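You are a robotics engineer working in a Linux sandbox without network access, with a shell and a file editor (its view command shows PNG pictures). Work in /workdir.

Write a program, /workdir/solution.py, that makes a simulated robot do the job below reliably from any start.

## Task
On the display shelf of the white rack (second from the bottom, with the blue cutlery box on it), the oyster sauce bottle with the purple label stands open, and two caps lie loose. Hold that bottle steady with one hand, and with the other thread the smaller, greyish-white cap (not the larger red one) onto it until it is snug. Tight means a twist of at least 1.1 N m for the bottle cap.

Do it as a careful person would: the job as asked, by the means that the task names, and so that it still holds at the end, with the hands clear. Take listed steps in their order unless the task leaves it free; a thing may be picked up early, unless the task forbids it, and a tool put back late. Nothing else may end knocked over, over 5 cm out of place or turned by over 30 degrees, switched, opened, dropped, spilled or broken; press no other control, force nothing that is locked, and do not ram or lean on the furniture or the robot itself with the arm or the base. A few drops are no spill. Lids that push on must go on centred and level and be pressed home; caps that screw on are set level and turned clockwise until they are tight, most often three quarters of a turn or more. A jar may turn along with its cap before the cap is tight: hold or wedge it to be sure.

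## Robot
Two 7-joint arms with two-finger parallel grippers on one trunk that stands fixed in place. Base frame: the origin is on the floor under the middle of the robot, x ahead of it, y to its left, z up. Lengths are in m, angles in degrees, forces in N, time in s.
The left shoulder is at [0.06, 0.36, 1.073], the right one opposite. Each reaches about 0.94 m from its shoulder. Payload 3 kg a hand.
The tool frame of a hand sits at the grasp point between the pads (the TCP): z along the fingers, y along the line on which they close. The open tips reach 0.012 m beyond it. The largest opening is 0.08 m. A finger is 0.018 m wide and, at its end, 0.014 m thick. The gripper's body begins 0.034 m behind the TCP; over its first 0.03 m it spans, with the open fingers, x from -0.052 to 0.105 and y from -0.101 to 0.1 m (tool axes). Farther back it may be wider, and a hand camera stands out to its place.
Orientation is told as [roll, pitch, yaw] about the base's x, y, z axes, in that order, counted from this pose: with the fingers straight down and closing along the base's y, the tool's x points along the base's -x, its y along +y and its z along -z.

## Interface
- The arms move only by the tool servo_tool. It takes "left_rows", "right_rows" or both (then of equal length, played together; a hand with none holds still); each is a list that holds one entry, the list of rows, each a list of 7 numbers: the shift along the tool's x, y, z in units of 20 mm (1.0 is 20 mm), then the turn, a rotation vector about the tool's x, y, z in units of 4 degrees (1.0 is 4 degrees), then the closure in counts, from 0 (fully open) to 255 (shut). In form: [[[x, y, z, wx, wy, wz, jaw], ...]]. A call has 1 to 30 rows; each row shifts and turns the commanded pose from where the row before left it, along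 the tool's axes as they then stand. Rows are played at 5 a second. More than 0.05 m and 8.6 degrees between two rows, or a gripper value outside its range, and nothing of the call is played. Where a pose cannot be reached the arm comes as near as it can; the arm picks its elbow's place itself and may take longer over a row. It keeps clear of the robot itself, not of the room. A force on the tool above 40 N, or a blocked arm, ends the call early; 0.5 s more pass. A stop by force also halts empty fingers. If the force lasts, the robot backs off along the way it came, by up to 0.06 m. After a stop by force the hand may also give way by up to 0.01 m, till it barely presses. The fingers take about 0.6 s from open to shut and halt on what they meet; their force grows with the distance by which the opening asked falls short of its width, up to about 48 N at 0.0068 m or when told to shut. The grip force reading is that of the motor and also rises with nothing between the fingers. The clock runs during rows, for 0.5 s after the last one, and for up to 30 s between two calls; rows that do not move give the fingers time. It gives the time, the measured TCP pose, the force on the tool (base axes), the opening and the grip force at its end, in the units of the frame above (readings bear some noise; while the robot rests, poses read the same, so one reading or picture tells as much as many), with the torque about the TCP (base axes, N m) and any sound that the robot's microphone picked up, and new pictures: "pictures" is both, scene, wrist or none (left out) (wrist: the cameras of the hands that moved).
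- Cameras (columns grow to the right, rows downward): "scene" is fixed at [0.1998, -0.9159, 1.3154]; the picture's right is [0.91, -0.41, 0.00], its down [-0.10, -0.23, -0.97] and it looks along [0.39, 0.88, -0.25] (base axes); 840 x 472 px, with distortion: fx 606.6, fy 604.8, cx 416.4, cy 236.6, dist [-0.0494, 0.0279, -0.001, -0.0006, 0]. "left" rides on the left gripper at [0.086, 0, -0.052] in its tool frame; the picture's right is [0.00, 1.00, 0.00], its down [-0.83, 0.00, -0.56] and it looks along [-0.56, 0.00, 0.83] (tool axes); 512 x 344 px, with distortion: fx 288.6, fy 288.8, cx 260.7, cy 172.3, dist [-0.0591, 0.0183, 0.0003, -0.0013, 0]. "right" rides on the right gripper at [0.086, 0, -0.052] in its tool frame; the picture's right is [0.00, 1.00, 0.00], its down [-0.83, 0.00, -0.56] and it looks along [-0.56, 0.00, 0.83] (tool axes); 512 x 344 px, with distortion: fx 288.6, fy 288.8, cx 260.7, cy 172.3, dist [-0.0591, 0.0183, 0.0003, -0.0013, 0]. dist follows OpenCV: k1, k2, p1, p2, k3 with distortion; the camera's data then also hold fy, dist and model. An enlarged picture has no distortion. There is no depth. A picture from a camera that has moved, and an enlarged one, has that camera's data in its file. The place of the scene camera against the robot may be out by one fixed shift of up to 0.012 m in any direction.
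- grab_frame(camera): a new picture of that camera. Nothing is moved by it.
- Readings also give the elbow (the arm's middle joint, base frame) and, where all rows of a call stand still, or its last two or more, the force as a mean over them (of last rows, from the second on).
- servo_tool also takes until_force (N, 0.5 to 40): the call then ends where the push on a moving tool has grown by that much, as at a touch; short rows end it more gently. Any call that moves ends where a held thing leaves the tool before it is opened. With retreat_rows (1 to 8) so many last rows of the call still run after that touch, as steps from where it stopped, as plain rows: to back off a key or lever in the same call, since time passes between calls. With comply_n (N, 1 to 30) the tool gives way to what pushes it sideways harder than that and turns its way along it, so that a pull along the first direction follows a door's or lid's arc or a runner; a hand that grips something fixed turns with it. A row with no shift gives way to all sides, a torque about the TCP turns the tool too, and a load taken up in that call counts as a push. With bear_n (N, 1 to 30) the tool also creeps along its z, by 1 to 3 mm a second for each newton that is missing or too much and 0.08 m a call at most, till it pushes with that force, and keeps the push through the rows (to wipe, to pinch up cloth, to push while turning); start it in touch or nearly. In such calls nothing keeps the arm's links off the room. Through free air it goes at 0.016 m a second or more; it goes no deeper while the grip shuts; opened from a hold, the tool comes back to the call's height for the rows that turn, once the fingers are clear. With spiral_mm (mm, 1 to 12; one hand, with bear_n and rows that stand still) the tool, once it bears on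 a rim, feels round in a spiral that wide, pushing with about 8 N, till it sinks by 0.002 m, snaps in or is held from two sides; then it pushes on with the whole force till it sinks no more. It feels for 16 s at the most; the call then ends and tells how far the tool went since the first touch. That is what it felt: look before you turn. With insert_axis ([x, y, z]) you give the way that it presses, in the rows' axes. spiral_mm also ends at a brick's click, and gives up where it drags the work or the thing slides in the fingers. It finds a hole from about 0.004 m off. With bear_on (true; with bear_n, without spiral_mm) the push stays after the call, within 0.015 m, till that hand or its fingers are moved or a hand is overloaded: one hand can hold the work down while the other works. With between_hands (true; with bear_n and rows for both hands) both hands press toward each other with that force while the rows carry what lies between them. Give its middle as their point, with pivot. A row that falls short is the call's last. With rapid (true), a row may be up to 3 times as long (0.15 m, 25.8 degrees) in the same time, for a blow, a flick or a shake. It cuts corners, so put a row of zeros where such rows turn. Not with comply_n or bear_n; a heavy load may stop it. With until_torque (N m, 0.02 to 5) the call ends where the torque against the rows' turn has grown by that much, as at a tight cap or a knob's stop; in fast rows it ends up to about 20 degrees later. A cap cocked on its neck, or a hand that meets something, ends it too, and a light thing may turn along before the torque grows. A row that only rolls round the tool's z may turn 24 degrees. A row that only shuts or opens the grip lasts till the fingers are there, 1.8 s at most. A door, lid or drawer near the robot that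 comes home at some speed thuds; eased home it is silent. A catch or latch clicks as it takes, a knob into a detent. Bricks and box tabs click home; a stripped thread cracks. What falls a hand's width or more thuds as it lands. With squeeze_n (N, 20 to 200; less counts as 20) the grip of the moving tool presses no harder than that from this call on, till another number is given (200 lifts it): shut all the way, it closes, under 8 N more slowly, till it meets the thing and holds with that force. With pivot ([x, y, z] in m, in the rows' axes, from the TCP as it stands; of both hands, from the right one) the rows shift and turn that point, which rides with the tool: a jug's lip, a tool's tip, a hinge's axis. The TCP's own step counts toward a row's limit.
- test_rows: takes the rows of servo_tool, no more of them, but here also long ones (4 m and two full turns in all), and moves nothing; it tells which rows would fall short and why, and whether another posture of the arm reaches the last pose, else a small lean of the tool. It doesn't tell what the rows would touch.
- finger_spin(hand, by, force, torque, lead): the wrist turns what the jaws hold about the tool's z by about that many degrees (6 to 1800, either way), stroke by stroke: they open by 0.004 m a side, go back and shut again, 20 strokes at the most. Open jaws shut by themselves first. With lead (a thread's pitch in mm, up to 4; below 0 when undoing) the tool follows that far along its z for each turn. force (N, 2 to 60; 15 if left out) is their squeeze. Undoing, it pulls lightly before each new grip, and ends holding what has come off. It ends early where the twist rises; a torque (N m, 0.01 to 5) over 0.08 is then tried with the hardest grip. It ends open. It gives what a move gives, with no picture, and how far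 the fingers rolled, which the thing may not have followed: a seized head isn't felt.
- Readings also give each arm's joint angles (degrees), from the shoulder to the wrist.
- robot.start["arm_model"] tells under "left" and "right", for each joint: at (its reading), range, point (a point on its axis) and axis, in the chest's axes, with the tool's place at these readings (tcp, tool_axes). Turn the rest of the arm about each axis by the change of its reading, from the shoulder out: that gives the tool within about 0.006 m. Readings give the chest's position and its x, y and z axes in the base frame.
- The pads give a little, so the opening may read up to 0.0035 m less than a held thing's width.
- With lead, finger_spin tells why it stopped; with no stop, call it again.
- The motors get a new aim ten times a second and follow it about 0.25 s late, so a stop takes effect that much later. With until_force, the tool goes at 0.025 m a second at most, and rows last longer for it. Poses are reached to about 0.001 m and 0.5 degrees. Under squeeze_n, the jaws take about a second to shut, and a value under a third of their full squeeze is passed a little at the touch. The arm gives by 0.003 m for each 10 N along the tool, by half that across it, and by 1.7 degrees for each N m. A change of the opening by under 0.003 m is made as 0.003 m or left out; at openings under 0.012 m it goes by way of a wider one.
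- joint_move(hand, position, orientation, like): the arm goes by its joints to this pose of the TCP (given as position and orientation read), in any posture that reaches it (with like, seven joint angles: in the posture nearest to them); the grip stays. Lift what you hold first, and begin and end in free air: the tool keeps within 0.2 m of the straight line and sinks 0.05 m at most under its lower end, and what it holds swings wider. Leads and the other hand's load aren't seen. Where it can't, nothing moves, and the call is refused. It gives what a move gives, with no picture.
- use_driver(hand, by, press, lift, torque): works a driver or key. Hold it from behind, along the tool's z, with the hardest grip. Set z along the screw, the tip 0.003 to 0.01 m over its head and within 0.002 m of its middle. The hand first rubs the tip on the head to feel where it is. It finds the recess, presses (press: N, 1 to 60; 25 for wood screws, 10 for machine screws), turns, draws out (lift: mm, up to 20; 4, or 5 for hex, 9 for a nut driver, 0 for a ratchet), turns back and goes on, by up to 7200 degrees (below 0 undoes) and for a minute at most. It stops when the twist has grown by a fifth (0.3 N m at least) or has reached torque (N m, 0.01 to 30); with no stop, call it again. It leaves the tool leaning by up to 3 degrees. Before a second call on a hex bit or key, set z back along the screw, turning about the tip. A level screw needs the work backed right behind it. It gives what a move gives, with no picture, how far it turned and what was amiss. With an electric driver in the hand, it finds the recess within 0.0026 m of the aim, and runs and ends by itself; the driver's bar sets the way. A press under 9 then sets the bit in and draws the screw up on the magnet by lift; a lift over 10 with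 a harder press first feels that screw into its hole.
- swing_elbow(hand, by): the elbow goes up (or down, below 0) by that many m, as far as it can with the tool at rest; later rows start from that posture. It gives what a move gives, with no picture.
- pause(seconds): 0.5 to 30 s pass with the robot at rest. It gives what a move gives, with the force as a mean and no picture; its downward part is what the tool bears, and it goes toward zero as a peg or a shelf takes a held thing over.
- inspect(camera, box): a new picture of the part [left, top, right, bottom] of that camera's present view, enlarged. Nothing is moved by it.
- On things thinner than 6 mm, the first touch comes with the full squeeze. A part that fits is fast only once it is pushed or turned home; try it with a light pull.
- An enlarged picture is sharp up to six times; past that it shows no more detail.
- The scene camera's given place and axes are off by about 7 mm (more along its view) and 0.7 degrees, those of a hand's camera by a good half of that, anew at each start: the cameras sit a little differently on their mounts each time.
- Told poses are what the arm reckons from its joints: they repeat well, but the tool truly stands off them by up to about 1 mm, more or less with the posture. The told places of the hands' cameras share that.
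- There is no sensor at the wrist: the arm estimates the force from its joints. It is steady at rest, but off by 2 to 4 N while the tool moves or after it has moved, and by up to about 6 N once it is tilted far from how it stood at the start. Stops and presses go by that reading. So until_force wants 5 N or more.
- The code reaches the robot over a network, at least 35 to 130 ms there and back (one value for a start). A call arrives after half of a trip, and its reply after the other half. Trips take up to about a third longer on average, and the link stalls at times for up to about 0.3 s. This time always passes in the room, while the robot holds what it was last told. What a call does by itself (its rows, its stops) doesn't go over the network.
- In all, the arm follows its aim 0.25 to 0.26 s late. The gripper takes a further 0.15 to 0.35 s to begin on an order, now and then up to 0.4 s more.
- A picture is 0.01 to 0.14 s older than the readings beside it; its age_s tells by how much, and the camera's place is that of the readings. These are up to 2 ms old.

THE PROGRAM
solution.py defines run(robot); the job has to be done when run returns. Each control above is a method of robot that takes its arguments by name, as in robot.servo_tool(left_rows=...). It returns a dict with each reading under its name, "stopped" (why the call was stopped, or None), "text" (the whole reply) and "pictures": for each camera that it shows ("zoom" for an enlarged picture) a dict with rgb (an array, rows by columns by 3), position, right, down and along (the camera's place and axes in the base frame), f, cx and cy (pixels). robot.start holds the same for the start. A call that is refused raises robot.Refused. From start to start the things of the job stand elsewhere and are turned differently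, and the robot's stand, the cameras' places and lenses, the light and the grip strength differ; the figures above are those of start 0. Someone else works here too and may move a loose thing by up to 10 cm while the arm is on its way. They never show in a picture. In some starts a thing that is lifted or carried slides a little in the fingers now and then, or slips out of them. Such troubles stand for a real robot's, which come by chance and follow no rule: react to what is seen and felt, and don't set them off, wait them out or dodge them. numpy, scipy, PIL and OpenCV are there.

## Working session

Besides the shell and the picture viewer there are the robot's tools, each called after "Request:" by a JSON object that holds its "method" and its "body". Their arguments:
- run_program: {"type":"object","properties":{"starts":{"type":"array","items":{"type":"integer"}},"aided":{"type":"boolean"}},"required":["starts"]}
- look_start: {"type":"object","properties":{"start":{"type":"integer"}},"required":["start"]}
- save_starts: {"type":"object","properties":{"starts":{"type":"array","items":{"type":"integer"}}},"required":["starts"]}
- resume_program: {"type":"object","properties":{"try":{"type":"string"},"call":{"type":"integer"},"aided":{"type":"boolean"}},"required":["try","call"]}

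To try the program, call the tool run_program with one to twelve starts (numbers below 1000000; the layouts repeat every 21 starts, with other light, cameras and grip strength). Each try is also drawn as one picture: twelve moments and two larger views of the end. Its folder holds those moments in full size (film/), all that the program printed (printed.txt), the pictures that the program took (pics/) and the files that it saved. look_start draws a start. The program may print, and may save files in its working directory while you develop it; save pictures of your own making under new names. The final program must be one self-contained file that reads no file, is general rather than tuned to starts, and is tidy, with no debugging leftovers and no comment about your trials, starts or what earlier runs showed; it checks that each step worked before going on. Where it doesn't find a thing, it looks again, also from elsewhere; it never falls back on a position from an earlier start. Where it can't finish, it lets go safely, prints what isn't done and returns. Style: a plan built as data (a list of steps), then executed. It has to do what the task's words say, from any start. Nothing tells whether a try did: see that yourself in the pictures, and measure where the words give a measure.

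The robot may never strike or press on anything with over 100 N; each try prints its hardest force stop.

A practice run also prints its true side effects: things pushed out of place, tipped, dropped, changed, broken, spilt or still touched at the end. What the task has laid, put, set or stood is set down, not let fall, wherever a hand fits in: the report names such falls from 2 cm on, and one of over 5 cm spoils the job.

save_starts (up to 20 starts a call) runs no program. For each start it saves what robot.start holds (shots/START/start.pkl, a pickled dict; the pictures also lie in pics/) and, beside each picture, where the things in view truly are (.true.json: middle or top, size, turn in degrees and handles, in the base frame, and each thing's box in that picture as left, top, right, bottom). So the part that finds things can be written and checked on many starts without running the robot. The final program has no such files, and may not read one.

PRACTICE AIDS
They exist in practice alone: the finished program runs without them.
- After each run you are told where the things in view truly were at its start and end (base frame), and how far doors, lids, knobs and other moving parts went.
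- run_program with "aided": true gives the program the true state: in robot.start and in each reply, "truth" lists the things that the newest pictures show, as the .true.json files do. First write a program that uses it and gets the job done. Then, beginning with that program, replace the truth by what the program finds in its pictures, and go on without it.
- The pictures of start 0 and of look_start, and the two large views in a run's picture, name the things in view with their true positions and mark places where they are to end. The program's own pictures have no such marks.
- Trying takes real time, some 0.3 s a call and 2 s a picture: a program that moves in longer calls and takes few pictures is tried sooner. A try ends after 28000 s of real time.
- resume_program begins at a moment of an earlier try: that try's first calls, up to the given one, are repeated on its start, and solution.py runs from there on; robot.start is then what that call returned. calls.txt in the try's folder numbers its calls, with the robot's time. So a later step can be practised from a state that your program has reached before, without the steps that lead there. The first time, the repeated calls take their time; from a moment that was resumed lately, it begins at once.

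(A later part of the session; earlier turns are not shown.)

View /workdir/dev/m.png

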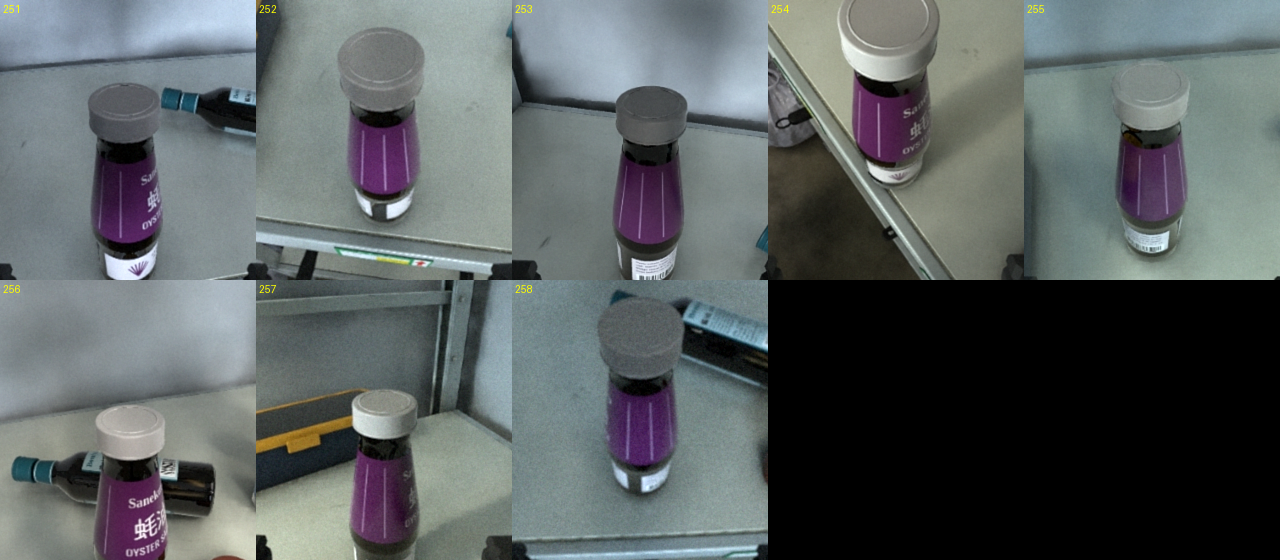

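```bash
cd /workdir && sed -n 900,1360p solution.py
```

```text
def flanks(heights, radii):
    """Points on a round thing's sides with their outward normals, in the axes sideways, toward the eye, up."""
    return [(side * r * X + z * UP, side * X) for z, r in zip(heights, radii) for side in (1, -1)]


def near_arc(height, radius, outward):
    return [(radius * way + height * UP, 1.3 * outward) for way in heading_of(np.linspace(45, 135, 9))]


def far_arc(height, radius):
    return [(radius * way + height * UP, way + 0.5 * abs(way[1]) * UP) for way in heading_of(np.linspace(180, 360, 16))]


COLLAR_SIDES = np.array(flanks(*[np.interp(np.linspace(0.06, 0.94, 9), (0, 1), ends)
                                 for ends in (CONE_HEIGHTS, CONE_RADII)]))
COLLAR_HEMS = np.array(near_arc(CONE_HEIGHTS[0], CONE_RADII[0], -UP) + near_arc(CONE_HEIGHTS[1], CONE_RADII[1], UP))
RIM = np.array(far_arc(BOTTLE_HEIGHT, MOUTH_RADIUS) + flanks([0.176, 0.179], [MOUTH_RADIUS] * 2))
CAP_EDGE = np.array(far_arc(CAP_TOP, CAP_RADIUS - 0.001) + flanks([0.174, 0.18], [CAP_RADIUS] * 2)
                    + near_arc(CAP_TOP - CAP_HEIGHT, CAP_RADIUS, -UP))


def outlines(view, mouths, ups, capped):
    """For bottles with these mouths and axes: each image that shows an edge, its points, normals and weight."""
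    sideways = unit(np.cross(view.place - mouths, ups))
    axes = np.stack([sideways, np.cross(ups, sideways), ups + 0 * sideways], -2)
    feet = (mouths - BOTTLE_HEIGHT * ups)[..., None, :]
    parts = [(view.purple, COLLAR_SIDES, 0.3), (view.purple, COLLAR_HEMS, 1),
             (-view.glassy, CAP_EDGE, 1) if capped else (view.glassy, RIM, 1)]
    return [(image, feet + edge[:, 0] @ axes, edge[:, 1] @ axes, weight) for image, edge, weight in parts]


def bottle_match(views, mouths, ups, capped):
    """How well bottles with these mouths and axes fit the pictures; 1 is a clear outline all round."""
    matches = []
    for view in views:
        reach = 0.002 + 0.008 * np.linalg.norm(view.place - mouths, axis=-1)[:, None, None]
        steps = [view.sample(image, points - reach * normals) - view.sample(image, points + reach * normals)
                 for image, points, normals, _ in outlines(view, mouths, ups, capped)]
        matches.append(mean_seen(np.clip(np.concatenate(steps, -1), -0.3, 1), least=0.4))
    return np.nan_to_num(mean_seen(np.array(matches), 0, 0.3))


def fit_bottle(views, mouth, up, doubts, capped):
    """The bottle's mouth and axis from the exact edges of its outline, given them within a few mm.

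    The doubts tell how far off may be: its place, its height, its tilt and the pictures' columns.
    """
    doubts = np.repeat(doubts, [2, 1, 2, 1])
    change = np.zeros(6)

    def placed(view, change):
        return outlines(view, mouth + change[:3], unit(up + [*change[3:5], 0]), capped)

    for reach in (0.006, 0.004, 0.003):
        edges = []
        for view in views:
            steps = np.linspace(-1, 1, 31) * (reach + 0.006 * np.linalg.norm(view.place - mouth))
            for image, points, normals, trust in placed(view, change):
                profile = view.sample(image, points[:, None] + steps[:, None] * normals[:, None])
                fall = np.maximum(-np.gradient(np.nan_to_num(profile), axis=-1), 0) ** 2 + 1e-12
                edge = points + (fall @ steps / fall.sum(-1))[:, None] * normals
                pixels = view.pixels(edge)
                across = unit(view.pixels(edge + 0.001 * normals) - pixels)
                weight = np.clip(profile[:, :5].mean(-1) - profile[:, -5:].mean(-1), 0, 1) * np.isfinite(profile).all(-1)
                edges.append((pixels, across * trust * weight[:, None]))

        def misses(change):
            seen = [view.pixels(points) + [change[5], 0] for view in views for _, points, _, _ in placed(view, change)]
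            off = [((now - pixels) * across).sum(-1) for now, (pixels, across) in zip(seen, edges)]
            return np.nan_to_num(np.concatenate(off + [change / doubts]))

        change = optimize.least_squares(misses, change, x_scale=doubts, loss="soft_l1", f_scale=1.5, max_nfev=12).x
    return mouth + change[:3], unit(up + [*change[3:5], 0])


def best_bottle(views, mouths, ups, capped, least):
    """Which of these mouths and axes the bottle has; None if none matches that well."""
    collar = [[view.sample(view.purple, mouths - below * ups + radius * unit((view.place - mouths) * [1, 1, 0]))
               for below, radius in ((0.042, 0.018), (0.07, 0.023))] for view in views]
    likely = np.nan_to_num(mean_seen(np.array(collar), 0, 0.3)).max(0) > least / 2
    mouths, ups = mouths[likely], ups[likely]
    matches = bottle_match(views, mouths, ups, capped) if likely.any() else np.zeros(1)
    return (mouths[matches.argmax()], ups[matches.argmax()]) if matches.max() > least else None


def find_bottle(views, rack, capped=False, least=0.3):
    """The foot of the bottle that stands on the shelf, or None."""
    u, v = grid(np.arange(0, BAY_DEPTH, 0.003), np.arange(-BAY_WIDTH, 0, 0.003))
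    mouths = rack.world(np.column_stack([u, v, SHELF_Z + BOTTLE_HEIGHT + 0 * u]))
    rough = best_bottle(views, mouths, np.tile(UP, (len(u), 1)), capped, least)
    return rough and fit_bottle(views, *rough, (0.02, 0.0002, 0.0002, 0.01), capped)[0] * [1, 1, 0] + SHELF_Z * UP


def find_held_bottle(views, grip, mouth, capped):
    """The mouth and axis of the bottle that is held at the point grip with its mouth about there, or None."""
    span = np.arange(-0.036, 0.037, 0.003)
    mouths = mouth + np.column_stack(grid(span, span, span[:-6]))
    rough = best_bottle(views, mouths, unit(mouths - grip), capped, 0.2)
    return rough and fit_bottle(views, *rough, (0.02, 0.01, 0.1, 5.0), capped)


def plain_pixels(view, rack):
    """The pixels that are neither much darker than the shelf nor strongly coloured."""
    u, v = grid(np.arange(0.01, BAY_DEPTH, 0.02), np.arange(-BAY_WIDTH, 0, 0.02))
    shelf = view.pixels(rack.world(np.column_stack([u, v, SHELF_Z + 0 * u])))
    light, redder, bluer = [blurred(image, 1.2) - np.nanmedian(np.append(view.at(image, shelf), image.mean()))
                            for image in (view.light, view.redder, view.bluer)]
    return (np.abs(redder) < 0.13) & (bluer > -0.12) & (bluer < 0.26) & (light > -0.75)


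def above_row(image):
    """By how much each pixel exceeds what is usual to its left and right."""
    return image - ndimage.median_filter(image[:, ::4], (1, 25)).repeat(4, 1)[:, :image.shape[1]]


def solid(marks, gaps, halo):
    """Marked pixels with gaps that wide filled, and with thin lines and a halo left out."""
    marks = marks.astype(np.float32)
    for step, size in ((cv2.MORPH_CLOSE, gaps), (cv2.MORPH_OPEN, 7), (cv2.MORPH_ERODE, 2 * halo + 1)):
        marks = cv2.morphologyEx(marks, step, np.ones((size, size)))
    return marks


def things_in(view, rack):
    """The pixels that surely show something other than bare shelf or wall, and those that may show a white thing."""
    light = blurred(view.light, 1.3)
    sharp = np.hypot(*np.gradient(light - blurred(view.light, 4.0)))
    things = (~plain_pixels(view, rack) | (sharp > max(0.016, 3.5 * np.median(sharp)))
              | (above_row(blurred(view.lilac, 1.6)) > 0.6 * CAP_TINT))
    return solid(things, 9, 1), solid(things | (above_row(light) > 0.09), 15, 2)


def find_clutter(views, rack, foot):
    """The cells of the bay that other things than the bottle may fill: columns over what surely stands there."""
    cells = rack.cells()
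    points = rack.world(cells)
    seen, filled, other = np.zeros((3,) + rack.GRID_SHAPE)
    for view in views:
        eye = rack.local(view.place)
        entry = eye + (cells - eye) * (eye[0] / (eye[0] - cells[..., :1]))
        through_bay = (entry[..., 1] < -0.01) & (entry[..., 1] > 0.01 - BAY_WIDTH) & (entry[..., 2] < CEILING_Z - 0.01)
        sure, likely = things_in(view, rack)
        thing = np.concatenate([view.sample(sure, points[:, :, :4]), view.sample(likely, points[:, :, 4:])], -1)
        thing[~through_bay] = np.nan
        rays = unit(points - view.place)
        for centre, radius in zip(*bottle_balls(foot)):
            thing[(np.linalg.norm(np.cross(centre - view.place, rays), axis=-1) < radius + 0.016) & (thing > 0)] = 2
        seen, filled, other = seen + (thing >= 0), filled + (thing > 0.7), other + (np.abs(thing - 1) < 0.3)
    depth, height = cells[..., 0], cells[..., 2] - SHELF_Z
    taken = (other > 0) & (seen - filled <= (seen >= 5) * (height < 0.12))
    taken &= (depth > 0.01) & (depth < BAY_DEPTH - 0.04) & (height < TALLEST)
    taken &= np.linalg.norm((points - foot)[..., :2], axis=-1) > 0.04
    standing = ndimage.binary_opening(taken[:, :, :4].any(-1), np.ones((2, 2)))
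    for level in range(taken.shape[2]):
        taken[:, :, level] = taken[:, :, level:level + 4].any(-1)
    return np.logical_and.accumulate(taken, -1) & standing[..., None]


def find_cap(views, rack, near=None):
    """The place of the grey cap on the shelf, or None. It is a disc more lilac than the shelf all round it."""
    cell = 0.003 if near is None else 0.0015
    low, high = ([-0.02, -BAY_WIDTH], [BAY_DEPTH, 0]) if near is None else rack.local(near)[:2] + [[-0.16], [0.16]]
    u, v = np.meshgrid(*map(np.arange, low, high, [cell] * 2), indexing="ij")
    local = np.stack([u, v, SHELF_Z + CAP_HEIGHT / 2 + 0 * u], -1)
    spots = rack.world(local)
    steps = np.arange(-round(0.04 / cell), round(0.04 / cell) + 1) * cell
    radius, angle = np.hypot(steps, steps[:, None]), np.arctan2(steps, steps[:, None])
    ring = (radius > CAP_RADIUS + 0.004) & (radius < CAP_RADIUS + 0.017)
    shapes = [radius < CAP_RADIUS] + [ring & (np.cos(angle - way) > 0.5) for way in np.arange(6) * np.pi / 3]
    votes = np.zeros(spots.shape[:2])
    for view in views:
        plain = ndimage.minimum_filter(plain_pixels(view, rack), 5).astype(np.float32)
        plain = np.nan_to_num(view.sample(plain, spots)) * (local[..., 0] > 0.01)
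        tint = np.nan_to_num(view.sample(view.lilac, spots))
        share, total = [np.array([cv2.filter2D(image, -1, shape / shape.sum(), borderType=cv2.BORDER_CONSTANT)
                                  for shape in shapes]) for image in (plain, plain * tint)]
        tints = np.where(share > 0.5, total / np.maximum(share, 0.5), np.nan)
        rises = np.where(share[0] > 0.75, tints[0] - tints[1:], np.nan) / CAP_TINT
        match = mean_seen(np.minimum(rises, 2.4 - rises), 0) - (np.fmax.reduce(rises) - np.fmin.reduce(rises)) / 2
        votes += np.nan_to_num(np.maximum(match, -0.2))
    votes = blurred(votes, 0.002 / cell)
    best = np.unravel_index(votes.argmax(), votes.shape)
    return spots[best] * [1, 1, 0] + SHELF_Z * UP if votes[best] > 0.3 + 0.1 * len(views) else None


# ---------------------------------------------------------------- driving the robot
ROW_SHIFT, ROW_TURN, MOST_ROWS = 0.02, 4.0, 30


class Hands:
    """The robot's controls, with the newest readings and each gripper's present order."""

    def __init__(self, robot):
        self.robot = robot
        self.now = dict(robot.start)
        self.jaw = {"left": 0, "right": 0}

    def call(self, control, **arguments):
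        try:
            reply = getattr(self.robot, control)(**arguments)
        except self.robot.Refused as refusal:
            raise Trouble(f"{control} was refused: {refusal}") from refusal
        self.now.update(reply)
        return reply

    def pose(self, hand):
        return np.array(self.now[hand + "_position"]), axes_of(self.now[hand + "_orientation"])

    def posture(self, hand):
        return np.array(self.now[hand + "_joint angles"])

    def gap(self, hand):
        return self.now[hand + "_finger_gap"]

    def torque(self, hand):
        return np.array(self.now[hand + "_torque"])

    def play(self, hand, rows, **options):
        """Plays rows without their jaw values; tells why the tool was stopped, if it was."""
        rows = [[float(value) for value in row] + [self.jaw[hand]] for row in rows]
        for first in range(0, len(rows), MOST_ROWS):
            stopped = self.call("servo_tool", **{hand + "_rows": [rows[first:first + MOST_ROWS]]}, **options)["stopped"]
            if stopped:
                return stopped
        return None

    def move(self, hand, poses, step=0.02, **options):
        """Moves the tool through poses in straight legs."""
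        trail = [self.pose(hand)]
        trail += sweep(trail + list(poses), step)
        return self.play(hand, [[*r0.T @ (p1 - p0) / ROW_SHIFT, *np.degrees(rotvec(r0.T @ r1)) / ROW_TURN]
                                for (p0, r0), (p1, r1) in zip(trail, trail[1:])], **options)

    def roll(self, hand, degrees, step=20.0, rests=0, **options):
        """Turns the tool about its own axis, clockwise as it looks."""
        count = int(abs(degrees) / step) + 1
        return self.play(hand, [[0] * 5 + [degrees / count / ROW_TURN]] * count + [[0] * 6] * rests, **options)

    def settle(self):
        """Gives fingers that have lost their hold the time to show it."""
        self.call("pause", seconds=1)

    def open(self, hand, gap=FULL_GAP):
        self.jaw[hand] = int(round(255 * (1 - gap / FULL_GAP)))
        self.play(hand, np.zeros((4, 6)))

    def release(self, hand, gap=FULL_GAP):
        """Opens by degrees, so that what was held does not go along with a finger."""
        held = self.gap(hand)
        for width in (held - 0.0005, held + 0.0035, held + 0.0085, gap):
            self.open(hand, np.clip(width, 0, gap))

    def shut(self, hand, squeeze=200):
        self.jaw[hand] = 255
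        self.play(hand, np.zeros((6, 6)), squeeze_n=squeeze)

    def take_posture(self, arm, like):
        place, axes = arm.tool(like)
        return self.call("joint_move", hand=arm.hand, position=place.tolist(),
                         orientation=orientation_of(axes), like=like.tolist())["stopped"]

    def jump(self, arm, path):
        """Goes by the joints along a path of postures, in short legs; tells whether the arm kept to it."""
        for start, end in zip(path, path[1:]):
            for like in np.linspace(start, end, int(np.abs(end - start).max() / 30) + 2)[1:]:
                before = self.posture(arm.hand)
                try:
                    stopped = self.take_posture(arm, like)
                except Trouble:
                    return False
                if stopped:
                    self.take_posture(arm, before)
                    raise Trouble(stopped)
                if np.linalg.norm(arm.balls(self.posture(arm.hand)) - arm.balls(like), axis=-1).max() > 0.05:
                    return False
        return True


# ---------------------------------------------------------------- the steps of the job
HIGH, LOW = (1.2, 72), (0.93, 45)      # height and dip of a hand that looks into the bay
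STATIONS = [(hand, side * across, level) for hand, side in (("left", 1), ("right", -1))
            for across, level in ((0.08, HIGH), (0.25, HIGH), (0.42, HIGH), (0.44, LOW), (0.12, LOW), (0.33, LOW))]
GAPS = {"neck": (0.027, 0.036), "body": (0.046, 0.057), "cap": (0.033, 0.042)}
SLID = 0.00055                         # the pads give this much more once the neck has slid half off them
SKIM = 0.004                           # a bottle that has slid down onto the shelf is lifted no more than this
NEAR_SHELF, WELL_ON_SHELF = -0.09, 0.045   # how far into the rack the bottle is
WRIST_SWEEP = (-185.0, 95.0)           # the part of the last joint's range that is used for turning
# Heights of the TCP over the mouth: at which the cap is moved about, and at least when it lands on the rim.
CLEAR_OF_RIM, ON_RIM = 0.025, 0.011
ENTERED = 0.006                        # a cap that sinks this far past the rim is over the neck
# Offsets at which the cap is tried on the mouth. The fingers centre it along y, so they reach farther along x.
HOPS = sorted(([x + 0.00065 * (y != 0), y] for x, y in zip(*grid(0.0013 * np.arange(-4, 5), [0, 0.0011, -0.0011]))),
              key=lambda hop: np.hypot(hop[0], 1.5 * hop[1]))
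HOP_ROUNDS = [[HOPS[0], [0.0045, 0], [-0.0045, 0]]] + [HOPS[:1] + HOPS[k:k + 4] for k in range(1, len(HOPS), 4)]
TIGHT, WELL_TIGHT, AMPLY_TIGHT = 1.1, 1.2, 1.4   # N m
CAPPED_GRIP = 0.006                    # the capped bottle is taken this much higher than the open one


def angle_between(a, b):
    return np.degrees(np.arctan2(np.linalg.norm(np.cross(a, b)), a @ b))


def swing_onto(a, b):
    """The shortest rotation that turns the direction a into b."""
    return from_rotvec(np.cross(a, b) / np.sinc(angle_between(a, b) / 180))


class Job:
    """What is known about the room and the work so far, and the steps that do the work."""

    def __init__(self, robot):
        self.hands = Hands(robot)
        self.arms = {hand: Arm(hand, robot.start) for hand in OTHER}
        pictures = robot.start["pictures"]
        self.shifts = {hand: mount_shift(pictures[hand], self.hands.pose(hand)) for hand in OTHER}
        self.views = [View(pictures[hand], self.shifts[hand]) for hand in OTHER]
        self.scene = View(pictures["scene"], fingers=False)
        self.rack = self.planner = self.team = self.worker = self.holder = None
        self.foot = self.cap = None            # where the bottle and the cap were found on the shelf
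        self.home = None                       # where the bottle stood when it was first taken
        self.bottle_is = self.cap_is = "on the shelf"
        self.in_holder = None                  # the bottle's mouth and axis in the holder's tool frame
        self.firm_gap = None                   # the worker's opening when it took the bottle
        self.cap_way = None
        self.way_back = []                     # poses by which the worker came to where it is
        self.surveys = 0

    # ------------------------------------------------------------ moving and looking
    def look(self, hand):
        return View(self.hands.call("grab_frame", camera=hand)["pictures"][hand], self.shifts[hand])

    def holds(self, hand, part):
        return GAPS[part][0] < self.hands.gap(hand) < GAPS[part][1]

    def holds_top(self):
        return self.holds(self.worker, "neck") or self.holds(self.worker, "cap")

    def capped(self):
        return self.cap_is == "on the bottle"

    def mouth(self):
        """The held bottle's mouth and axis."""
        place, axes = self.hands.pose(self.holder)
        return place + axes @ self.in_holder[0], axes @ self.in_holder[1]

    def note_mouth(self, mouth, up):
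        place, axes = self.hands.pose(self.holder)
        self.in_holder = (mouth - place) @ axes, up @ axes

    def body(self, hand):
        return self.planner.body(hand, self.hands.posture(hand))

    def obstacles(self, hand):
        """The other arm, and the bottle if that arm holds it."""
        if self.bottle_is == "in the holder":
            return joined(self.body(OTHER[hand]), bottle_balls(self.mouth()[0] - BOTTLE_HEIGHT * UP))
        return self.body(OTHER[hand])

    def path(self, hand, q, avoid=None):
        return self.planner.route(hand, self.hands.posture(hand), q, avoid or self.obstacles(hand))

    def travel(self, hand, goals):
        """Goes by the joints to the first of these postures that has a route; gives its number.

        Wherever the arm strays from the route, that is planned anew.
        """
        for number, goal in enumerate(goals):
            for _ in range(5):
                path = self.path(hand, goal)
                if path is None:
                    break
                if self.hands.jump(self.arms[hand], path):
                    return number
        raise Trouble(f"the {hand} arm has no clear way")

    def steer(self, hand, poses):
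        """Swings the elbow to where the arm goes best along these poses; gives that way's score."""
        poses = [self.hands.pose(hand)] + poses
        rise, score = self.planner.elbow_swing(hand, self.hands.posture(hand), poses, self.body(OTHER[hand]))
        if rise:
            self.hands.call("swing_elbow", hand=hand, by=float(rise))
        return score

    def glide(self, hand, poses, step=0.02, slack=0.006):
        """Moves the tool through poses in straight legs and makes sure that it got to the last."""
        for legs in (poses, poses[-1:]):
            stopped = self.hands.move(hand, legs, step)
            if stopped:
                raise Trouble(stopped)
            if np.linalg.norm(self.hands.pose(hand)[0] - poses[-1][0]) < slack:
                return
        raise Trouble(f"the {hand} hand fell short of its aim")

    def check_way(self, poses):
        if self.steer(self.worker, poses) < -0.1:
            raise Trouble(f"the way of the {self.worker} arm is not clear")

    def in_stages(self, poses):
        """These poses with long legs split, so that the elbow can be steered on the way."""
        return sweep([self.hands.pose(self.worker)] + poses, 0.12, 45)

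    def advance(self, poses, step=0.02):
        """Moves the worker through these poses, keeping note of the way back."""
        poses = self.in_stages(poses)
        for number, pose in enumerate(poses, 1):
            self.check_way(poses[number - 1:])
            self.way_back.insert(0, self.hands.pose(self.worker))
            self.glide(self.worker, [pose], step, 0.006 if number == len(poses) else 0.015)

    def withdraw(self):
        """Takes the worker back the way it came."""
        self.way_back = self.way_back and self.in_stages(self.way_back)
        while self.way_back:
            self.steer(self.worker, self.way_back)
            self.glide(self.worker, self.way_back[:1], slack=0.015)
            del self.way_back[0]

    def stand_off(self, hand):
        """Draws an open hand straight back from the bottle."""
        clear = backed(self.hands.pose(hand), STAND_OFF)
        self.steer(hand, [clear])
        self.glide(hand, [clear], slack=0.03)

    def take_stock(self):
        """After a setback, notes what is no longer between the fingers; tells whether the work can go on."""
        self.hands.settle()
        if self.worker and not self.holds_top():
            self.hands.open(self.worker)
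            if self.cap_is == "in the worker":
                self.cap_is = "on the shelf"
            if self.bottle_is == "in the worker":
                q, pose = self.hands.posture(self.worker), self.hands.pose(self.worker)
                self.bottle_is = "on the shelf" if self.rack.local(pose[0])[0] > 0 else "lost"
                self.way_back = self.planner.retreat(self.worker, q, pose, self.team.carry.poses[3:]).poses
        if self.bottle_is == "in the holder" and not self.holds(self.holder, "body"):
            self.bottle_is = "lost"
        return self.bottle_is != "lost"

    def tour(self, hands):
        """Pictures of the bay from stations before it; each new tour stands a little elsewhere."""
        aside = (0, 0.07, -0.07)[self.surveys % 3]
        self.surveys += 1
        views = []
        for hand, across, (height, dip) in sorted(STATIONS, key=lambda station: station[0] != self.worker):
            hand = hand if hand in hands else OTHER[hand]
            spot = self.rack.axes @ [self.rack.origin @ self.rack.axes[:, 0] - 0.1, across + aside, height]
            path = self.planner.station(hand, self.hands.posture(hand), spot, dip, self.obstacles(hand))
            if path:
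                self.hands.jump(self.arms[hand], path)
                if np.linalg.norm(self.hands.pose(hand)[0] - self.arms[hand].tool(path[-1])[0]) < 0.02:
                    views.append(self.look(hand))
                    views[-1].hide(*self.obstacles(hand))
        if len(views) < 2:
            raise Trouble("there is no room to look at the shelf")
        return views

    def wrist_room(self, way):
        """How far the worker's wrist can still roll: clockwise for way 1, back for way -1."""
        mirror = self.arms[self.worker].mirror
        return mirror * (WRIST_SWEEP[int(way * mirror > 0)] - self.hands.posture(self.worker)[6])
```

```bash
cd /workdir && sed -n 1360,1822p solution.py
```

```text
        return mirror * (WRIST_SWEEP[int(way * mirror > 0)] - self.hands.posture(self.worker)[6])

    def roll_into_line(self):
        """How far the worker has to roll clockwise to close along the holder's fingers."""
        return (bearing(self.hands.pose(self.worker)[1][:, 1]) - bearing(self.hands.pose(self.holder)[1][:, 2])) % 180

    # ------------------------------------------------------------ finding
    def find_rack(self):
        yaw = find_yaw(self.views)
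        front = find_front(self.views + [self.scene], yaw)
        if front is None:
            for hand in OTHER:
                place, axes = self.hands.pose(hand)
                self.glide(hand, [(place - 0.04 * X, axes @ turn(2, -25 * self.arms[hand].mirror))])
                self.views.append(self.look(hand))
            raise Trouble("the rack's front was not seen")
        self.rack = Rack(yaw, front, 5.0)
        self.planner = Planner(self.arms, self.rack)

    def back_off(self):
        """Draws each hand straight away from the rack till it has room to move freely."""
        for hand in OTHER:
            q, (place, axes) = self.hands.posture(hand), self.hands.pose(hand)
            way = [(place - by * self.rack.axes[:, 0], axes) for by in np.arange(0, 0.13, 0.02)]
            trail, _ = self.arms[hand].follow(q, way)
            best = np.minimum(self.planner.score(hand, trail[1:], self.obstacles(hand)), 1.3).argmax()
            if best:
                self.glide(hand, [way[best]])

    def survey(self):
        self.stand_back()
        views = self.tour(OTHER)
        yaw = find_yaw(views + self.views)
        front = find_front(views, yaw)
        left = None if front is None else find_left_post(views + [self.scene], yaw, front)
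        if left is None:
            raise Trouble("the rack's posts were not seen")
        rack = Rack(yaw, front, left)
        self.foot, self.cap = find_bottle(views, rack), find_cap(views, rack)
        if self.foot is None or self.cap is None:
            raise Trouble(f"the {'bottle' if self.foot is None else 'grey cap'} was not seen on the shelf")
        rack.fill(find_clutter(views, rack, self.foot), self.cap)
        self.rack, self.planner = rack, Planner(self.arms, rack)

    # ------------------------------------------------------------ the bottle
    def take_places(self):
        team = None
        for enough in np.arange(0.56, 0.3, -0.02):
            team = self.planner.teamwork(self.foot, self.cap, team)
            if team and team.score > enough:
                break
        if team is None:
            raise Trouble("no way was found to bring the bottle out")
        self.team, self.worker, self.holder = team, team.worker, team.holder
        goals = {self.holder: team.hold.trail[-1], self.worker: team.carry.entry.trail[-1]}
        holder_first = (self.path(self.holder, goals[self.holder])
                        and self.path(self.worker, goals[self.worker], self.planner.body(self.holder, goals[self.holder])))
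        for hand in goals if holder_first else reversed(goals):
            self.travel(hand, [goals[hand]])

    def reach_bottle(self):
        """Goes up to the bottle's neck in short stages, looking each time whether it still stands there."""
        poses, foot = self.team.carry.poses, None
        way_in = self.team.carry.entry.poses[::-1] + [backed(poses[0], 0.05)]
        self.steer(self.worker, way_in + poses)
        for stage in sweep(way_in, 0.06, 20):
            self.advance([stage])
            distance = np.linalg.norm(stage[0] - poses[0][0])
            view = self.look(self.worker) if distance < 0.3 else None
            seen = view and find_bottle([view], self.rack)
            if seen is None:
                continue
            if np.linalg.norm(seen - self.foot) < 0.018 + 0.06 * distance:
                foot = seen if distance < 0.15 else foot
            elif view.shows(seen + np.outer(CONE_HEIGHTS, UP)):
                raise Trouble("the bottle is no longer where it was")
        if foot is None:
            raise Trouble("the bottle was not seen from near by")
        self.shift_carry(foot)
        self.advance([backed(poses[0], 0.04), poses[0]], 0.01)

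    def shift_carry(self, foot):
        """Shifts the bottle's way to begin at this foot, for as many of its legs as the arm's reach allows."""
        poses, q = self.team.carry.poses, self.hands.posture(self.worker)
        for count in range(len(poses) - 1, 1, -1):
            shifted = [(place + foot - self.foot, axes) for place, axes in poses[:count]] + poses[count:]
            if self.planner.run(self.worker, q, [self.hands.pose(self.worker)] + shifted)[1] > LEAST:
                break
        poses[:], self.foot = shifted, foot

    def grip_top(self):
        """Shuts the worker's fingers on the bottle's neck, or on the cap once that is on it."""
        self.hands.shut(self.worker)
        if not self.holds(self.worker, "cap" if self.capped() else "neck"):
            self.hands.release(self.worker)
            raise Trouble("the fingers did not get the top of the bottle")
        self.bottle_is, self.way_back, self.firm_gap = "in the worker", [], self.hands.gap(self.worker)

    def lift_bottle(self, grip):
        self.grip_top()
        self.glide(self.worker, [raised(grip, LIFT)], 0.005)

    def set_bottle_down(self):
        pose = self.hands.pose(self.worker)
        self.hands.move(self.worker, [raised(pose, SHELF_Z + NECK_GRIP - 0.012 - pose[0][2])], 0.002, until_force=8)
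        self.hands.release(self.worker)

    def retake_bottle(self):
        """Stands the bottle down, looks where it is and takes it anew."""
        self.set_bottle_down()
        place, axes = self.hands.pose(self.worker)
        self.glide(self.worker, [backed((place, axes), 0.06)], 0.01, slack=0.03)
        foot = find_bottle([self.look(self.worker)], self.rack, self.capped(), FAINT)
        if foot is None or np.linalg.norm((foot - place)[:2]) > 0.06:
            raise Trouble("the bottle slipped from the fingers")
        grip = self.top_grip(neck_pose(foot, axes))
        self.glide(self.worker, [backed(grip, 0.04), grip], 0.01)
        self.lift_bottle(grip)

    def top_grip(self, pose):
        return raised(pose, CAPPED_GRIP * self.capped())

    def slid(self, gap_before):
        return gap_before - self.hands.gap(self.worker) > SLID

    def carry_through(self, poses, step, slack):
        """Takes the bottle through these poses; tells whether it got there or was stopped by sliding."""
        before = self.hands.gap(self.worker)
        try:
            self.glide(self.worker, poses, step, slack)
        except Trouble:
            self.hands.settle()
            if not self.slid(before):
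                raise
            return False
        return True

    def carry(self, outward):
        """Carries the bottle to the bench or back, slowly and in short stages while it is near the shelf.

        If it slides in the fingers, it is stood down well within the shelf's edge and taken anew,
        unless it is past the edge on its way to the holder.
        """
        poses = [self.top_grip(pose) for pose in self.team.carry.poses[1:]]
        stages = poses[:1] + sweep(poses, 0.05, 15)
        places = np.array([place for place, _ in stages])
        depths = self.rack.local(places)[:, 0]

        def nearest():
            return np.linalg.norm(places - self.hands.pose(self.worker)[0], axis=-1).argmin()

        at = nearest()
        for _ in range(len(stages) + 24):
            ahead = range(at + 1, len(stages)) if outward else range(at - 1, -1, -1)
            if not ahead:
                return
            if not self.slid(self.firm_gap) or (outward and depths[at] < OVER_EDGE and self.holds_top()):
                near = depths[[at, ahead[0]]].max() > NEAR_SHELF
                leg = ahead[:1 if near else 2]
                self.check_way([stages[k] for k in ahead])
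                step, slack = 0.005 if near else 0.02, 0.006 if leg == ahead else 0.015
                at = leg[-1] if self.carry_through([stages[k] for k in leg], step, slack) else nearest()
                continue
            safe = max((k for k in range(at + 1) if depths[k] > WELL_ON_SHELF), default=0)
            if safe < at and self.holds_top():
                rise = SKIM if depths[at] > -BOTTLE_RADIUS / 2 else LIFT
                self.carry_through([raised(pose, rise) for pose in stages[safe:at + 1][::-1]], 0.01, 0.015)
            self.retake_bottle()
            at = nearest()
        raise Trouble("the bottle keeps sliding in the fingers")

    def bring_bottle(self):
        self.lift_bottle(self.team.carry.poses[0])
        self.home = self.foot if self.home is None else self.home
        self.carry(outward=True)
        if not self.holds_top():
            raise Trouble("the bottle slipped from the fingers")

    def hand_over(self):
        sag = 0.01 * self.slid(self.firm_gap)
        grip, wait = [raised(pose, -sag) for pose in self.team.hold.poses]
        self.steer(self.holder, [grip])
        stopped = self.hands.move(self.holder, [grip], 0.01)
        if not stopped:
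            self.hands.shut(self.holder)
        if not self.holds(self.holder, "body"):
            self.hands.release(self.holder)
            self.glide(self.holder, [wait], slack=0.03)
            raise Trouble(stopped or "the holding hand did not get the bottle")
        self.note_mouth(self.team.bench + (BOTTLE_HEIGHT - sag) * UP, UP)
        self.hands.release(self.worker)
        self.bottle_is, self.way_back = "in the holder", [backed(self.hands.pose(self.worker), STAND_OFF)]

    def hover(self, height):
        """Brings the upright worker over the held bottle."""
        mouth = self.team.bench + BOTTLE_HEIGHT * UP
        place, axes = self.hands.pose(self.worker)
        if axes[2, 2] > -0.98 or np.linalg.norm(place - mouth) > 0.13:
            self.withdraw()
            screws = self.planner.screwing(self.worker, self.team.bench, self.body(self.holder))
            self.travel(self.worker, [screw.q for screw in screws])
        place, axes = self.hands.pose(self.worker)
        axes = swing_onto(axes[:, 2], -UP) @ axes
        self.glide(self.worker, [(place * [1, 1, 0] + (mouth + height) * UP, axes), (mouth + height * UP, axes)], 0.01)
        self.way_back = []

    def true_up(self):
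        """Measures the held bottle from four sides and has the holder stand it upright at the bench."""
        if self.bottle_is != "in the holder":
            return
        aim, height = self.team.bench + BOTTLE_HEIGHT * UP, HOVER
        for _ in range(4):
            self.hover(height)
            views = []
            for share in (None, 1 / 3, 1 / 2, 1):
                self.hands.roll(self.worker, self.wrist_room(1) if share is None else share * self.wrist_room(-1), rests=2)
                views.append(self.look(self.worker))
            place, axes = self.hands.pose(self.holder)
            seen = find_held_bottle(views, place + PAD_AHEAD * axes[:, 2], self.mouth()[0], self.capped())
            if seen is None:
                height += 0.015
                continue
            self.note_mouth(*seen)
            mouth, up = seen
            if angle_between(up, UP) < 3 and np.linalg.norm(mouth - aim) < 0.005:
                return
            swing = swing_onto(up, UP)
            self.glide(self.holder, [(aim - swing @ (mouth - place), swing @ axes)], 0.005)
        raise Trouble("the bottle was not seen upright in the holding hand")

    # ------------------------------------------------------------ the cap
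    def lay_cap(self):
        """Lays the cap back where it was taken, if the worker holds it."""
        self.withdraw()
        if self.cap_is == "in the worker":
            self.travel(self.worker, [self.cap_way.trail[-1]])
            self.advance(self.cap_way.poses[-2:0:-1])
            self.set_cap_down(self.cap_way.poses[0])

    def lower_to(self, pose, touch):
        """Eases the worker down to this pose, or till it touches with that force."""
        self.advance([raised(pose, 0.012)], 0.01)
        self.hands.move(self.worker, [pose], 0.002, until_force=touch)

    def set_cap_down(self, grip):
        self.lower_to(raised(grip, -0.001), 6)
        self.hands.release(self.worker)
        self.cap_is, self.cap = "on the shelf", grip[0] * [1, 1, 0] + SHELF_Z * UP
        self.withdraw()

    def seek_cap(self):
        """Looks for the cap anew, unless its place is known."""
        self.lay_cap()
        if self.cap is None:
            self.cap = find_cap(self.tour([self.worker]), self.rack)
        if self.cap is None:
            raise Trouble("the grey cap was not seen on the shelf")

    def reach_cap(self):
        """Goes over the cap and looks at it; gives the pose in which to grip it."""
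        cap, self.cap = self.cap, None
        ways = self.planner.any_cap_ways(self.worker, cap, self.obstacles(self.worker))
        self.cap_way = way = ways[self.travel(self.worker, [way.trail[-1] for way in ways])]
        self.steer(self.worker, way.poses[-2::-1])
        self.advance(way.poses[-2:0:-1])
        seen = find_cap([self.look(self.worker)], self.rack, cap)
        if seen is None or np.linalg.norm(seen - cap) > 0.02:
            self.cap = seen
            raise Trouble("the cap is no longer where it was")
        return cap_pose(seen, way.poses[0][1])

    def pinch_cap(self):
        self.hands.shut(self.worker, 20)
        if not self.holds(self.worker, "cap"):
            self.hands.release(self.worker)
            raise Trouble("the fingers did not get the cap")

    def take_cap(self, may_shift=True):
        """Takes the cap after two grips at right angles, which bring it onto the tool's axis.

        Where there is no room for that, the cap is first shifted to a place nearer the shelf's edge.
        """
        grip = self.reach_cap()
        quarter, nearer = self.cap_way.quarter, None
        if may_shift and not quarter:
            nearer = self.planner.cap_move(self.worker, self.hands.posture(self.worker), grip, self.obstacles(self.worker))
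        if nearer is None and grip[1][2, 2] > -0.999:
            raise Trouble("the cap cannot be taken level")
        self.advance([raised(grip, 0.03)], 0.01)
        self.lower_to(grip, 10)
        if quarter:
            self.hands.roll(self.worker, quarter)
            self.pinch_cap()
            self.hands.release(self.worker, 0.06)
            self.hands.roll(self.worker, -quarter)
        self.pinch_cap()
        self.cap_way.poses[0], self.cap_is = grip, "in the worker"
        if nearer is None:
            self.withdraw()
            return
        there = cap_pose(nearer, grip[1])
        self.glide(self.worker, [raised(grip, 0.02)], 0.01)
        self.way_back = [raised(there, 0.035)] + self.cap_way.poses[2:]
        self.glide(self.worker, [raised(there, 0.02)], 0.01)
        self.set_cap_down(there)
        self.take_cap(may_shift=False)

    def over_mouth(self, height, offset=(0, 0)):
        """The worker's pose on the bottle's axis, this high over the mouth."""
        mouth, up = self.mouth()
        axes = self.hands.pose(self.worker)[1]
        axes = swing_onto(axes[:, 2], -up) @ axes
        return mouth + height * up + axes[:, :2] @ offset, axes

    def touch_down(self, offset):
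        """Lowers the cap till it bears on something; gives the TCP's height over the mouth."""
        self.glide(self.worker, [self.over_mouth(CLEAR_OF_RIM, offset)], 0.01)
        self.hands.move(self.worker, [self.over_mouth(-0.004, offset)], 0.002, until_force=6)
        if not self.holds(self.worker, "cap"):
            raise Trouble("the cap slipped from the fingers")
        mouth, up = self.mouth()
        return (self.hands.pose(self.worker)[0] - mouth) @ up

    def set_cap(self):
        """Tries the cap round the middle of the mouth till it sinks well below where it lands on the rim.

        A miss may tilt the bottle in the holder's fingers, so it is measured anew after every few.
        """
        landings = [ON_RIM] * 2
        for offsets in HOP_ROUNDS:
            if not self.holds(self.worker, "cap"):
                raise Trouble("the cap slipped from the fingers")
            self.true_up()
            self.hands.roll(self.worker, self.roll_into_line())
            self.way_back = [self.over_mouth(HOVER)]
            for offset in offsets:
                landings.append(self.touch_down(offset))
                if landings[-1] < sorted(landings)[-2] - ENTERED:
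                    self.cap_is, self.way_back = "on the bottle", []
                    return
                self.glide(self.worker, [self.over_mouth(CLEAR_OF_RIM, offset)], 0.005)
        raise Trouble("the cap does not go over the neck")

    def twist(self):
        """The twist between the hands about the bottle's axis, as the arms read it."""
        return (self.hands.torque(self.worker) - self.hands.torque(self.holder)) @ self.mouth()[1] / 2

    def regrip(self, roll, squeeze):
        """Takes the cap on the bottle anew; gives the twist that is read while the fingers are open."""
        self.hands.release(self.worker, 0.05)
        self.hands.roll(self.worker, roll)
        self.glide(self.worker, [self.over_mouth(0)], 0.005)
        self.hands.roll(self.worker, 2, rests=2)
        idle = self.twist()
        self.hands.shut(self.worker, squeeze)
        if not self.holds(self.worker, "cap"):
            raise Trouble("the fingers did not get the cap on the bottle")
        return idle

    def run_down(self):
        """Turns the cap clockwise under a light push till it meets its seat."""
        for _ in range(6):
            if self.hands.roll(self.worker, self.wrist_room(1), 10, bear_n=5, until_torque=0.35):
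                return
            self.regrip(self.wrist_room(-1), 20)
        raise Trouble("the cap turns without end")

    def tighten(self):
        """Turns the cap in short strokes of the hardest grip, closing along the holder's fingers."""
        peaks = np.zeros(1)
        while len(peaks) < 15 and peaks.max() < AMPLY_TIGHT and (peaks > WELL_TIGHT).sum() < 2 and (peaks > 0.6).sum() < 6:
            rolls = self.roll_into_line() - 27 + np.arange(-360, 361, 180)
            fitting = rolls[(rolls > self.wrist_room(-1) - 5) & (rolls < self.wrist_room(1) - 50)]
            idle = self.regrip(min(fitting, key=abs), 200)
            twists = [0.0]
            while len(twists) < 14 and twists[-1] < AMPLY_TIGHT and self.holds(self.worker, "cap"):
                self.hands.roll(self.worker, 4, rests=2)
                twists.append(self.twist() - idle)
            peaks = np.append(peaks, max(twists))
        if peaks.max() < TIGHT:
            raise Trouble(f"the twist reached only {peaks.max():.2f} N m")
        print(f"The cap took a twist of {peaks.max():.2f} N m.")

    # ------------------------------------------------------------ putting things back
    def free_worker(self):
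        """Lets go of the cap: on the bottle, or else back on the shelf."""
        if self.capped() and self.bottle_is == "in the holder":
            self.hands.release(self.worker)
        self.lay_cap()

    def take_back(self):
        if self.bottle_is != "in the holder":
            return
        grip = self.top_grip(self.team.carry.poses[-1])
        self.travel(self.worker, [self.team.carry.away[-1]])
        self.advance([backed(grip, 0.05), grip], 0.01)
        self.grip_top()
        self.hands.release(self.holder)
        self.stand_off(self.holder)

    def stand_back(self):
        """Stands the bottle where it was taken, if the worker holds it, and draws that hand out of the rack."""
        if self.bottle_is == "in the worker":
            self.carry(outward=False)
            self.set_bottle_down()
            self.bottle_is, self.way_back = "on the shelf", self.team.carry.entry.poses[1:]
            self.stand_off(self.worker)
            self.views = [self.look(self.worker)]
        self.withdraw()

    def check_bottle(self):
        if self.home is None:
            return
        seen = find_bottle(self.views, self.rack, self.capped(), FAINT)
        if seen is None:
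            seen = find_bottle(self.tour(OTHER), self.rack, self.capped())
        if seen is None or np.linalg.norm(seen - self.home) > 0.04:
            raise Trouble("the bottle was not seen standing there")


# Each step: what it does, how, and the step at which to go on if it fails.
WORK = [("find the rack", Job.find_rack, "find the rack"),
        ("draw the hands back from the rack", Job.back_off, None),
        ("find the bottle and the cap", Job.survey, "find the bottle and the cap"),
        ("bring the arms into place", Job.take_places, "find the bottle and the cap"),
        ("reach for the bottle", Job.reach_bottle, "find the bottle and the cap"),
        ("bring the bottle out", Job.bring_bottle, "find the bottle and the cap"),
        ("hold the bottle steady", Job.hand_over, "find the bottle and the cap"),
        ("find the cap", Job.seek_cap, "find the cap"),
        ("pick up the cap", Job.take_cap, "find the cap"),
        ("set the cap on the bottle", Job.set_cap, "find the cap"),
        ("run the cap down its thread", Job.run_down, None),
        ("tighten the cap", Job.tighten, None)]
TIDYING = [("let go of the cap", Job.free_worker, "let go of the cap"),
           ("hold the bottle upright", Job.true_up, "take the bottle back"),
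           ("take the bottle back", Job.take_back, "let go of the cap"),
           ("stand the bottle back", Job.stand_back, "stand the bottle back"),
           ("make sure that the bottle is in its place", Job.check_bottle, None)]
MOST_SETBACKS = 7


def execute(job, steps):
    """Does the steps in their order; gives the names of those that are not done."""
    names = [name for name, _, _ in steps]
    index = setbacks = 0
    while index < len(steps):
        name, action, again = steps[index]
        try:
            action(job)
            index += 1
        except Trouble as trouble:
            print(f"Could not {name}: {trouble}")
            setbacks += 1
            if not job.take_stock() or again is None or setbacks > MOST_SETBACKS:
                break
            index = names.index(again)
    return names[index:]


def run(robot):
    job = Job(robot)
    undone = execute(job, WORK) + execute(job, TIDYING)
    print("Not done: " + "; ".join(undone) if undone else "The cap is tight and the bottle stands in its place.")
```

```bash
cd /workdir && head -c 1500 runs/071_start253/calls.txt; echo; echo ...; grep -n "until_force" runs/071_start253/calls.txt | cut -c1-260; cat dev/slide.py
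```

```text
1 3.2 s joint_move
2 3.2 s grab_frame
3 4.9 s joint_move
4 4.9 s grab_frame
5 6.3 s joint_move
6 7.4 s joint_move
7 7.5 s grab_frame
8 8.9 s joint_move
9 10.4 s joint_move
10 11.8 s joint_move
11 13.2 s joint_move
12 14.6 s joint_move
13 14.7 s grab_frame
14 16.6 s joint_move
15 18.0 s joint_move
16 19.4 s joint_move
17 20.8 s joint_move
18 22.4 s joint_move
19 23.7 s joint_move
20 25.2 s joint_move
21 26.5 s joint_move
22 27.9 s joint_move
23 29.3 s joint_move
24 30.7 s joint_move
25 30.8 s grab_frame
26 31.9 s joint_move
27 31.9 s grab_frame
28 33.3 s joint_move
29 33.3 s grab_frame
30 34.8 s joint_move
31 34.8 s grab_frame
32 36.4 s joint_move
33 36.5 s grab_frame
34 37.9 s joint_move
35 39.2 s joint_move
36 40.5 s joint_move
37 41.8 s joint_move
38 43.1 s joint_move
39 44.5 s joint_move
40 45.8 s joint_move
41 45.8 s grab_frame
42 48.3 s joint_move
43 49.8 s joint_move
44 51.2 s joint_move
45 53.4 s joint_move
46 54.8 s joint_move
47 56.2 s joint_move
48 57.6 s joint_move
49 59.1 s joint_move
50 60.5 s joint_move
51 61.9 s joint_move
52 63.3 s joint_move
53 63.4 s grab_frame
54 64.4 s joint_move
55 64.5 s grab_frame
56 92.4 s joint_move
57 93.8 s joint_move
58 95.3 s joint_move
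59 96.7 s joint_move
60 98.2 s joint_move
61 99.6 s joint_move
62 101.1 s joint_move
63 102.5 s joint_move
64 103.9 s joint_move
65 105.3 s joint_move
66 107.0 s joint_move
67 108.4 s joint_move
68 109.8 s joint_move
69 111.0 s servo_tool
70 111.0 s grab_frame
71 112.5 s servo_tool
72 112.5 s grab_
...
import re,sys,glob,numpy as np
pat=re.compile(r'^ *(\d+) t(\d+) (\S+) (.)(.*?) \[(.*?)\] gap (\S+)/(\S+) g(\d+).* b (\(.*?\)|None) c (\(.*?\)|None)(.*)')
for run in sorted(sum([glob.glob('runs/'+a) for a in sys.argv[1:]],[])):
    try: L=open(run+'/log.txt').read().split('\n')
    except: continue
    step=''; last={}; ev=[]; touches=[]
    for l in L:
        if l.startswith('=='): step=l[3:]
        m=pat.search(l)
        if not m: continue
        p=np.array(m[6].split(),float); gap=float(m[7]); b=eval(m[10]); c=eval(m[11]); h=m[4]
        for name,t,lo,hi,steps in(('cap',c,.033,.042,('pick','upright','set the')),('neck',b,.027,.042,('bring the bottle','stand','take the bottle')),('body',b,.046,.057,('',))):
            if t and lo<gap<hi and int(m[9])>12 and any(s in step for s in steps) and t[2]<8:
                d=(t[0][2]-p[2])*1000
                k=(name,h)
                if k in last and 2.2<abs(d-last[k])<40: ev.append('%s#%s %.0f->%.0f'%(name,m[1],last[k],d))
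                last[k]=d
        if 'set the cap' in step and 'until_force' in m[5] and b and c: touches.append('%.0f'%((b[0][2]+.0905-(c[0][2]-.007))*1000))
    print(run[5:],ev,' '.join(touches))
```

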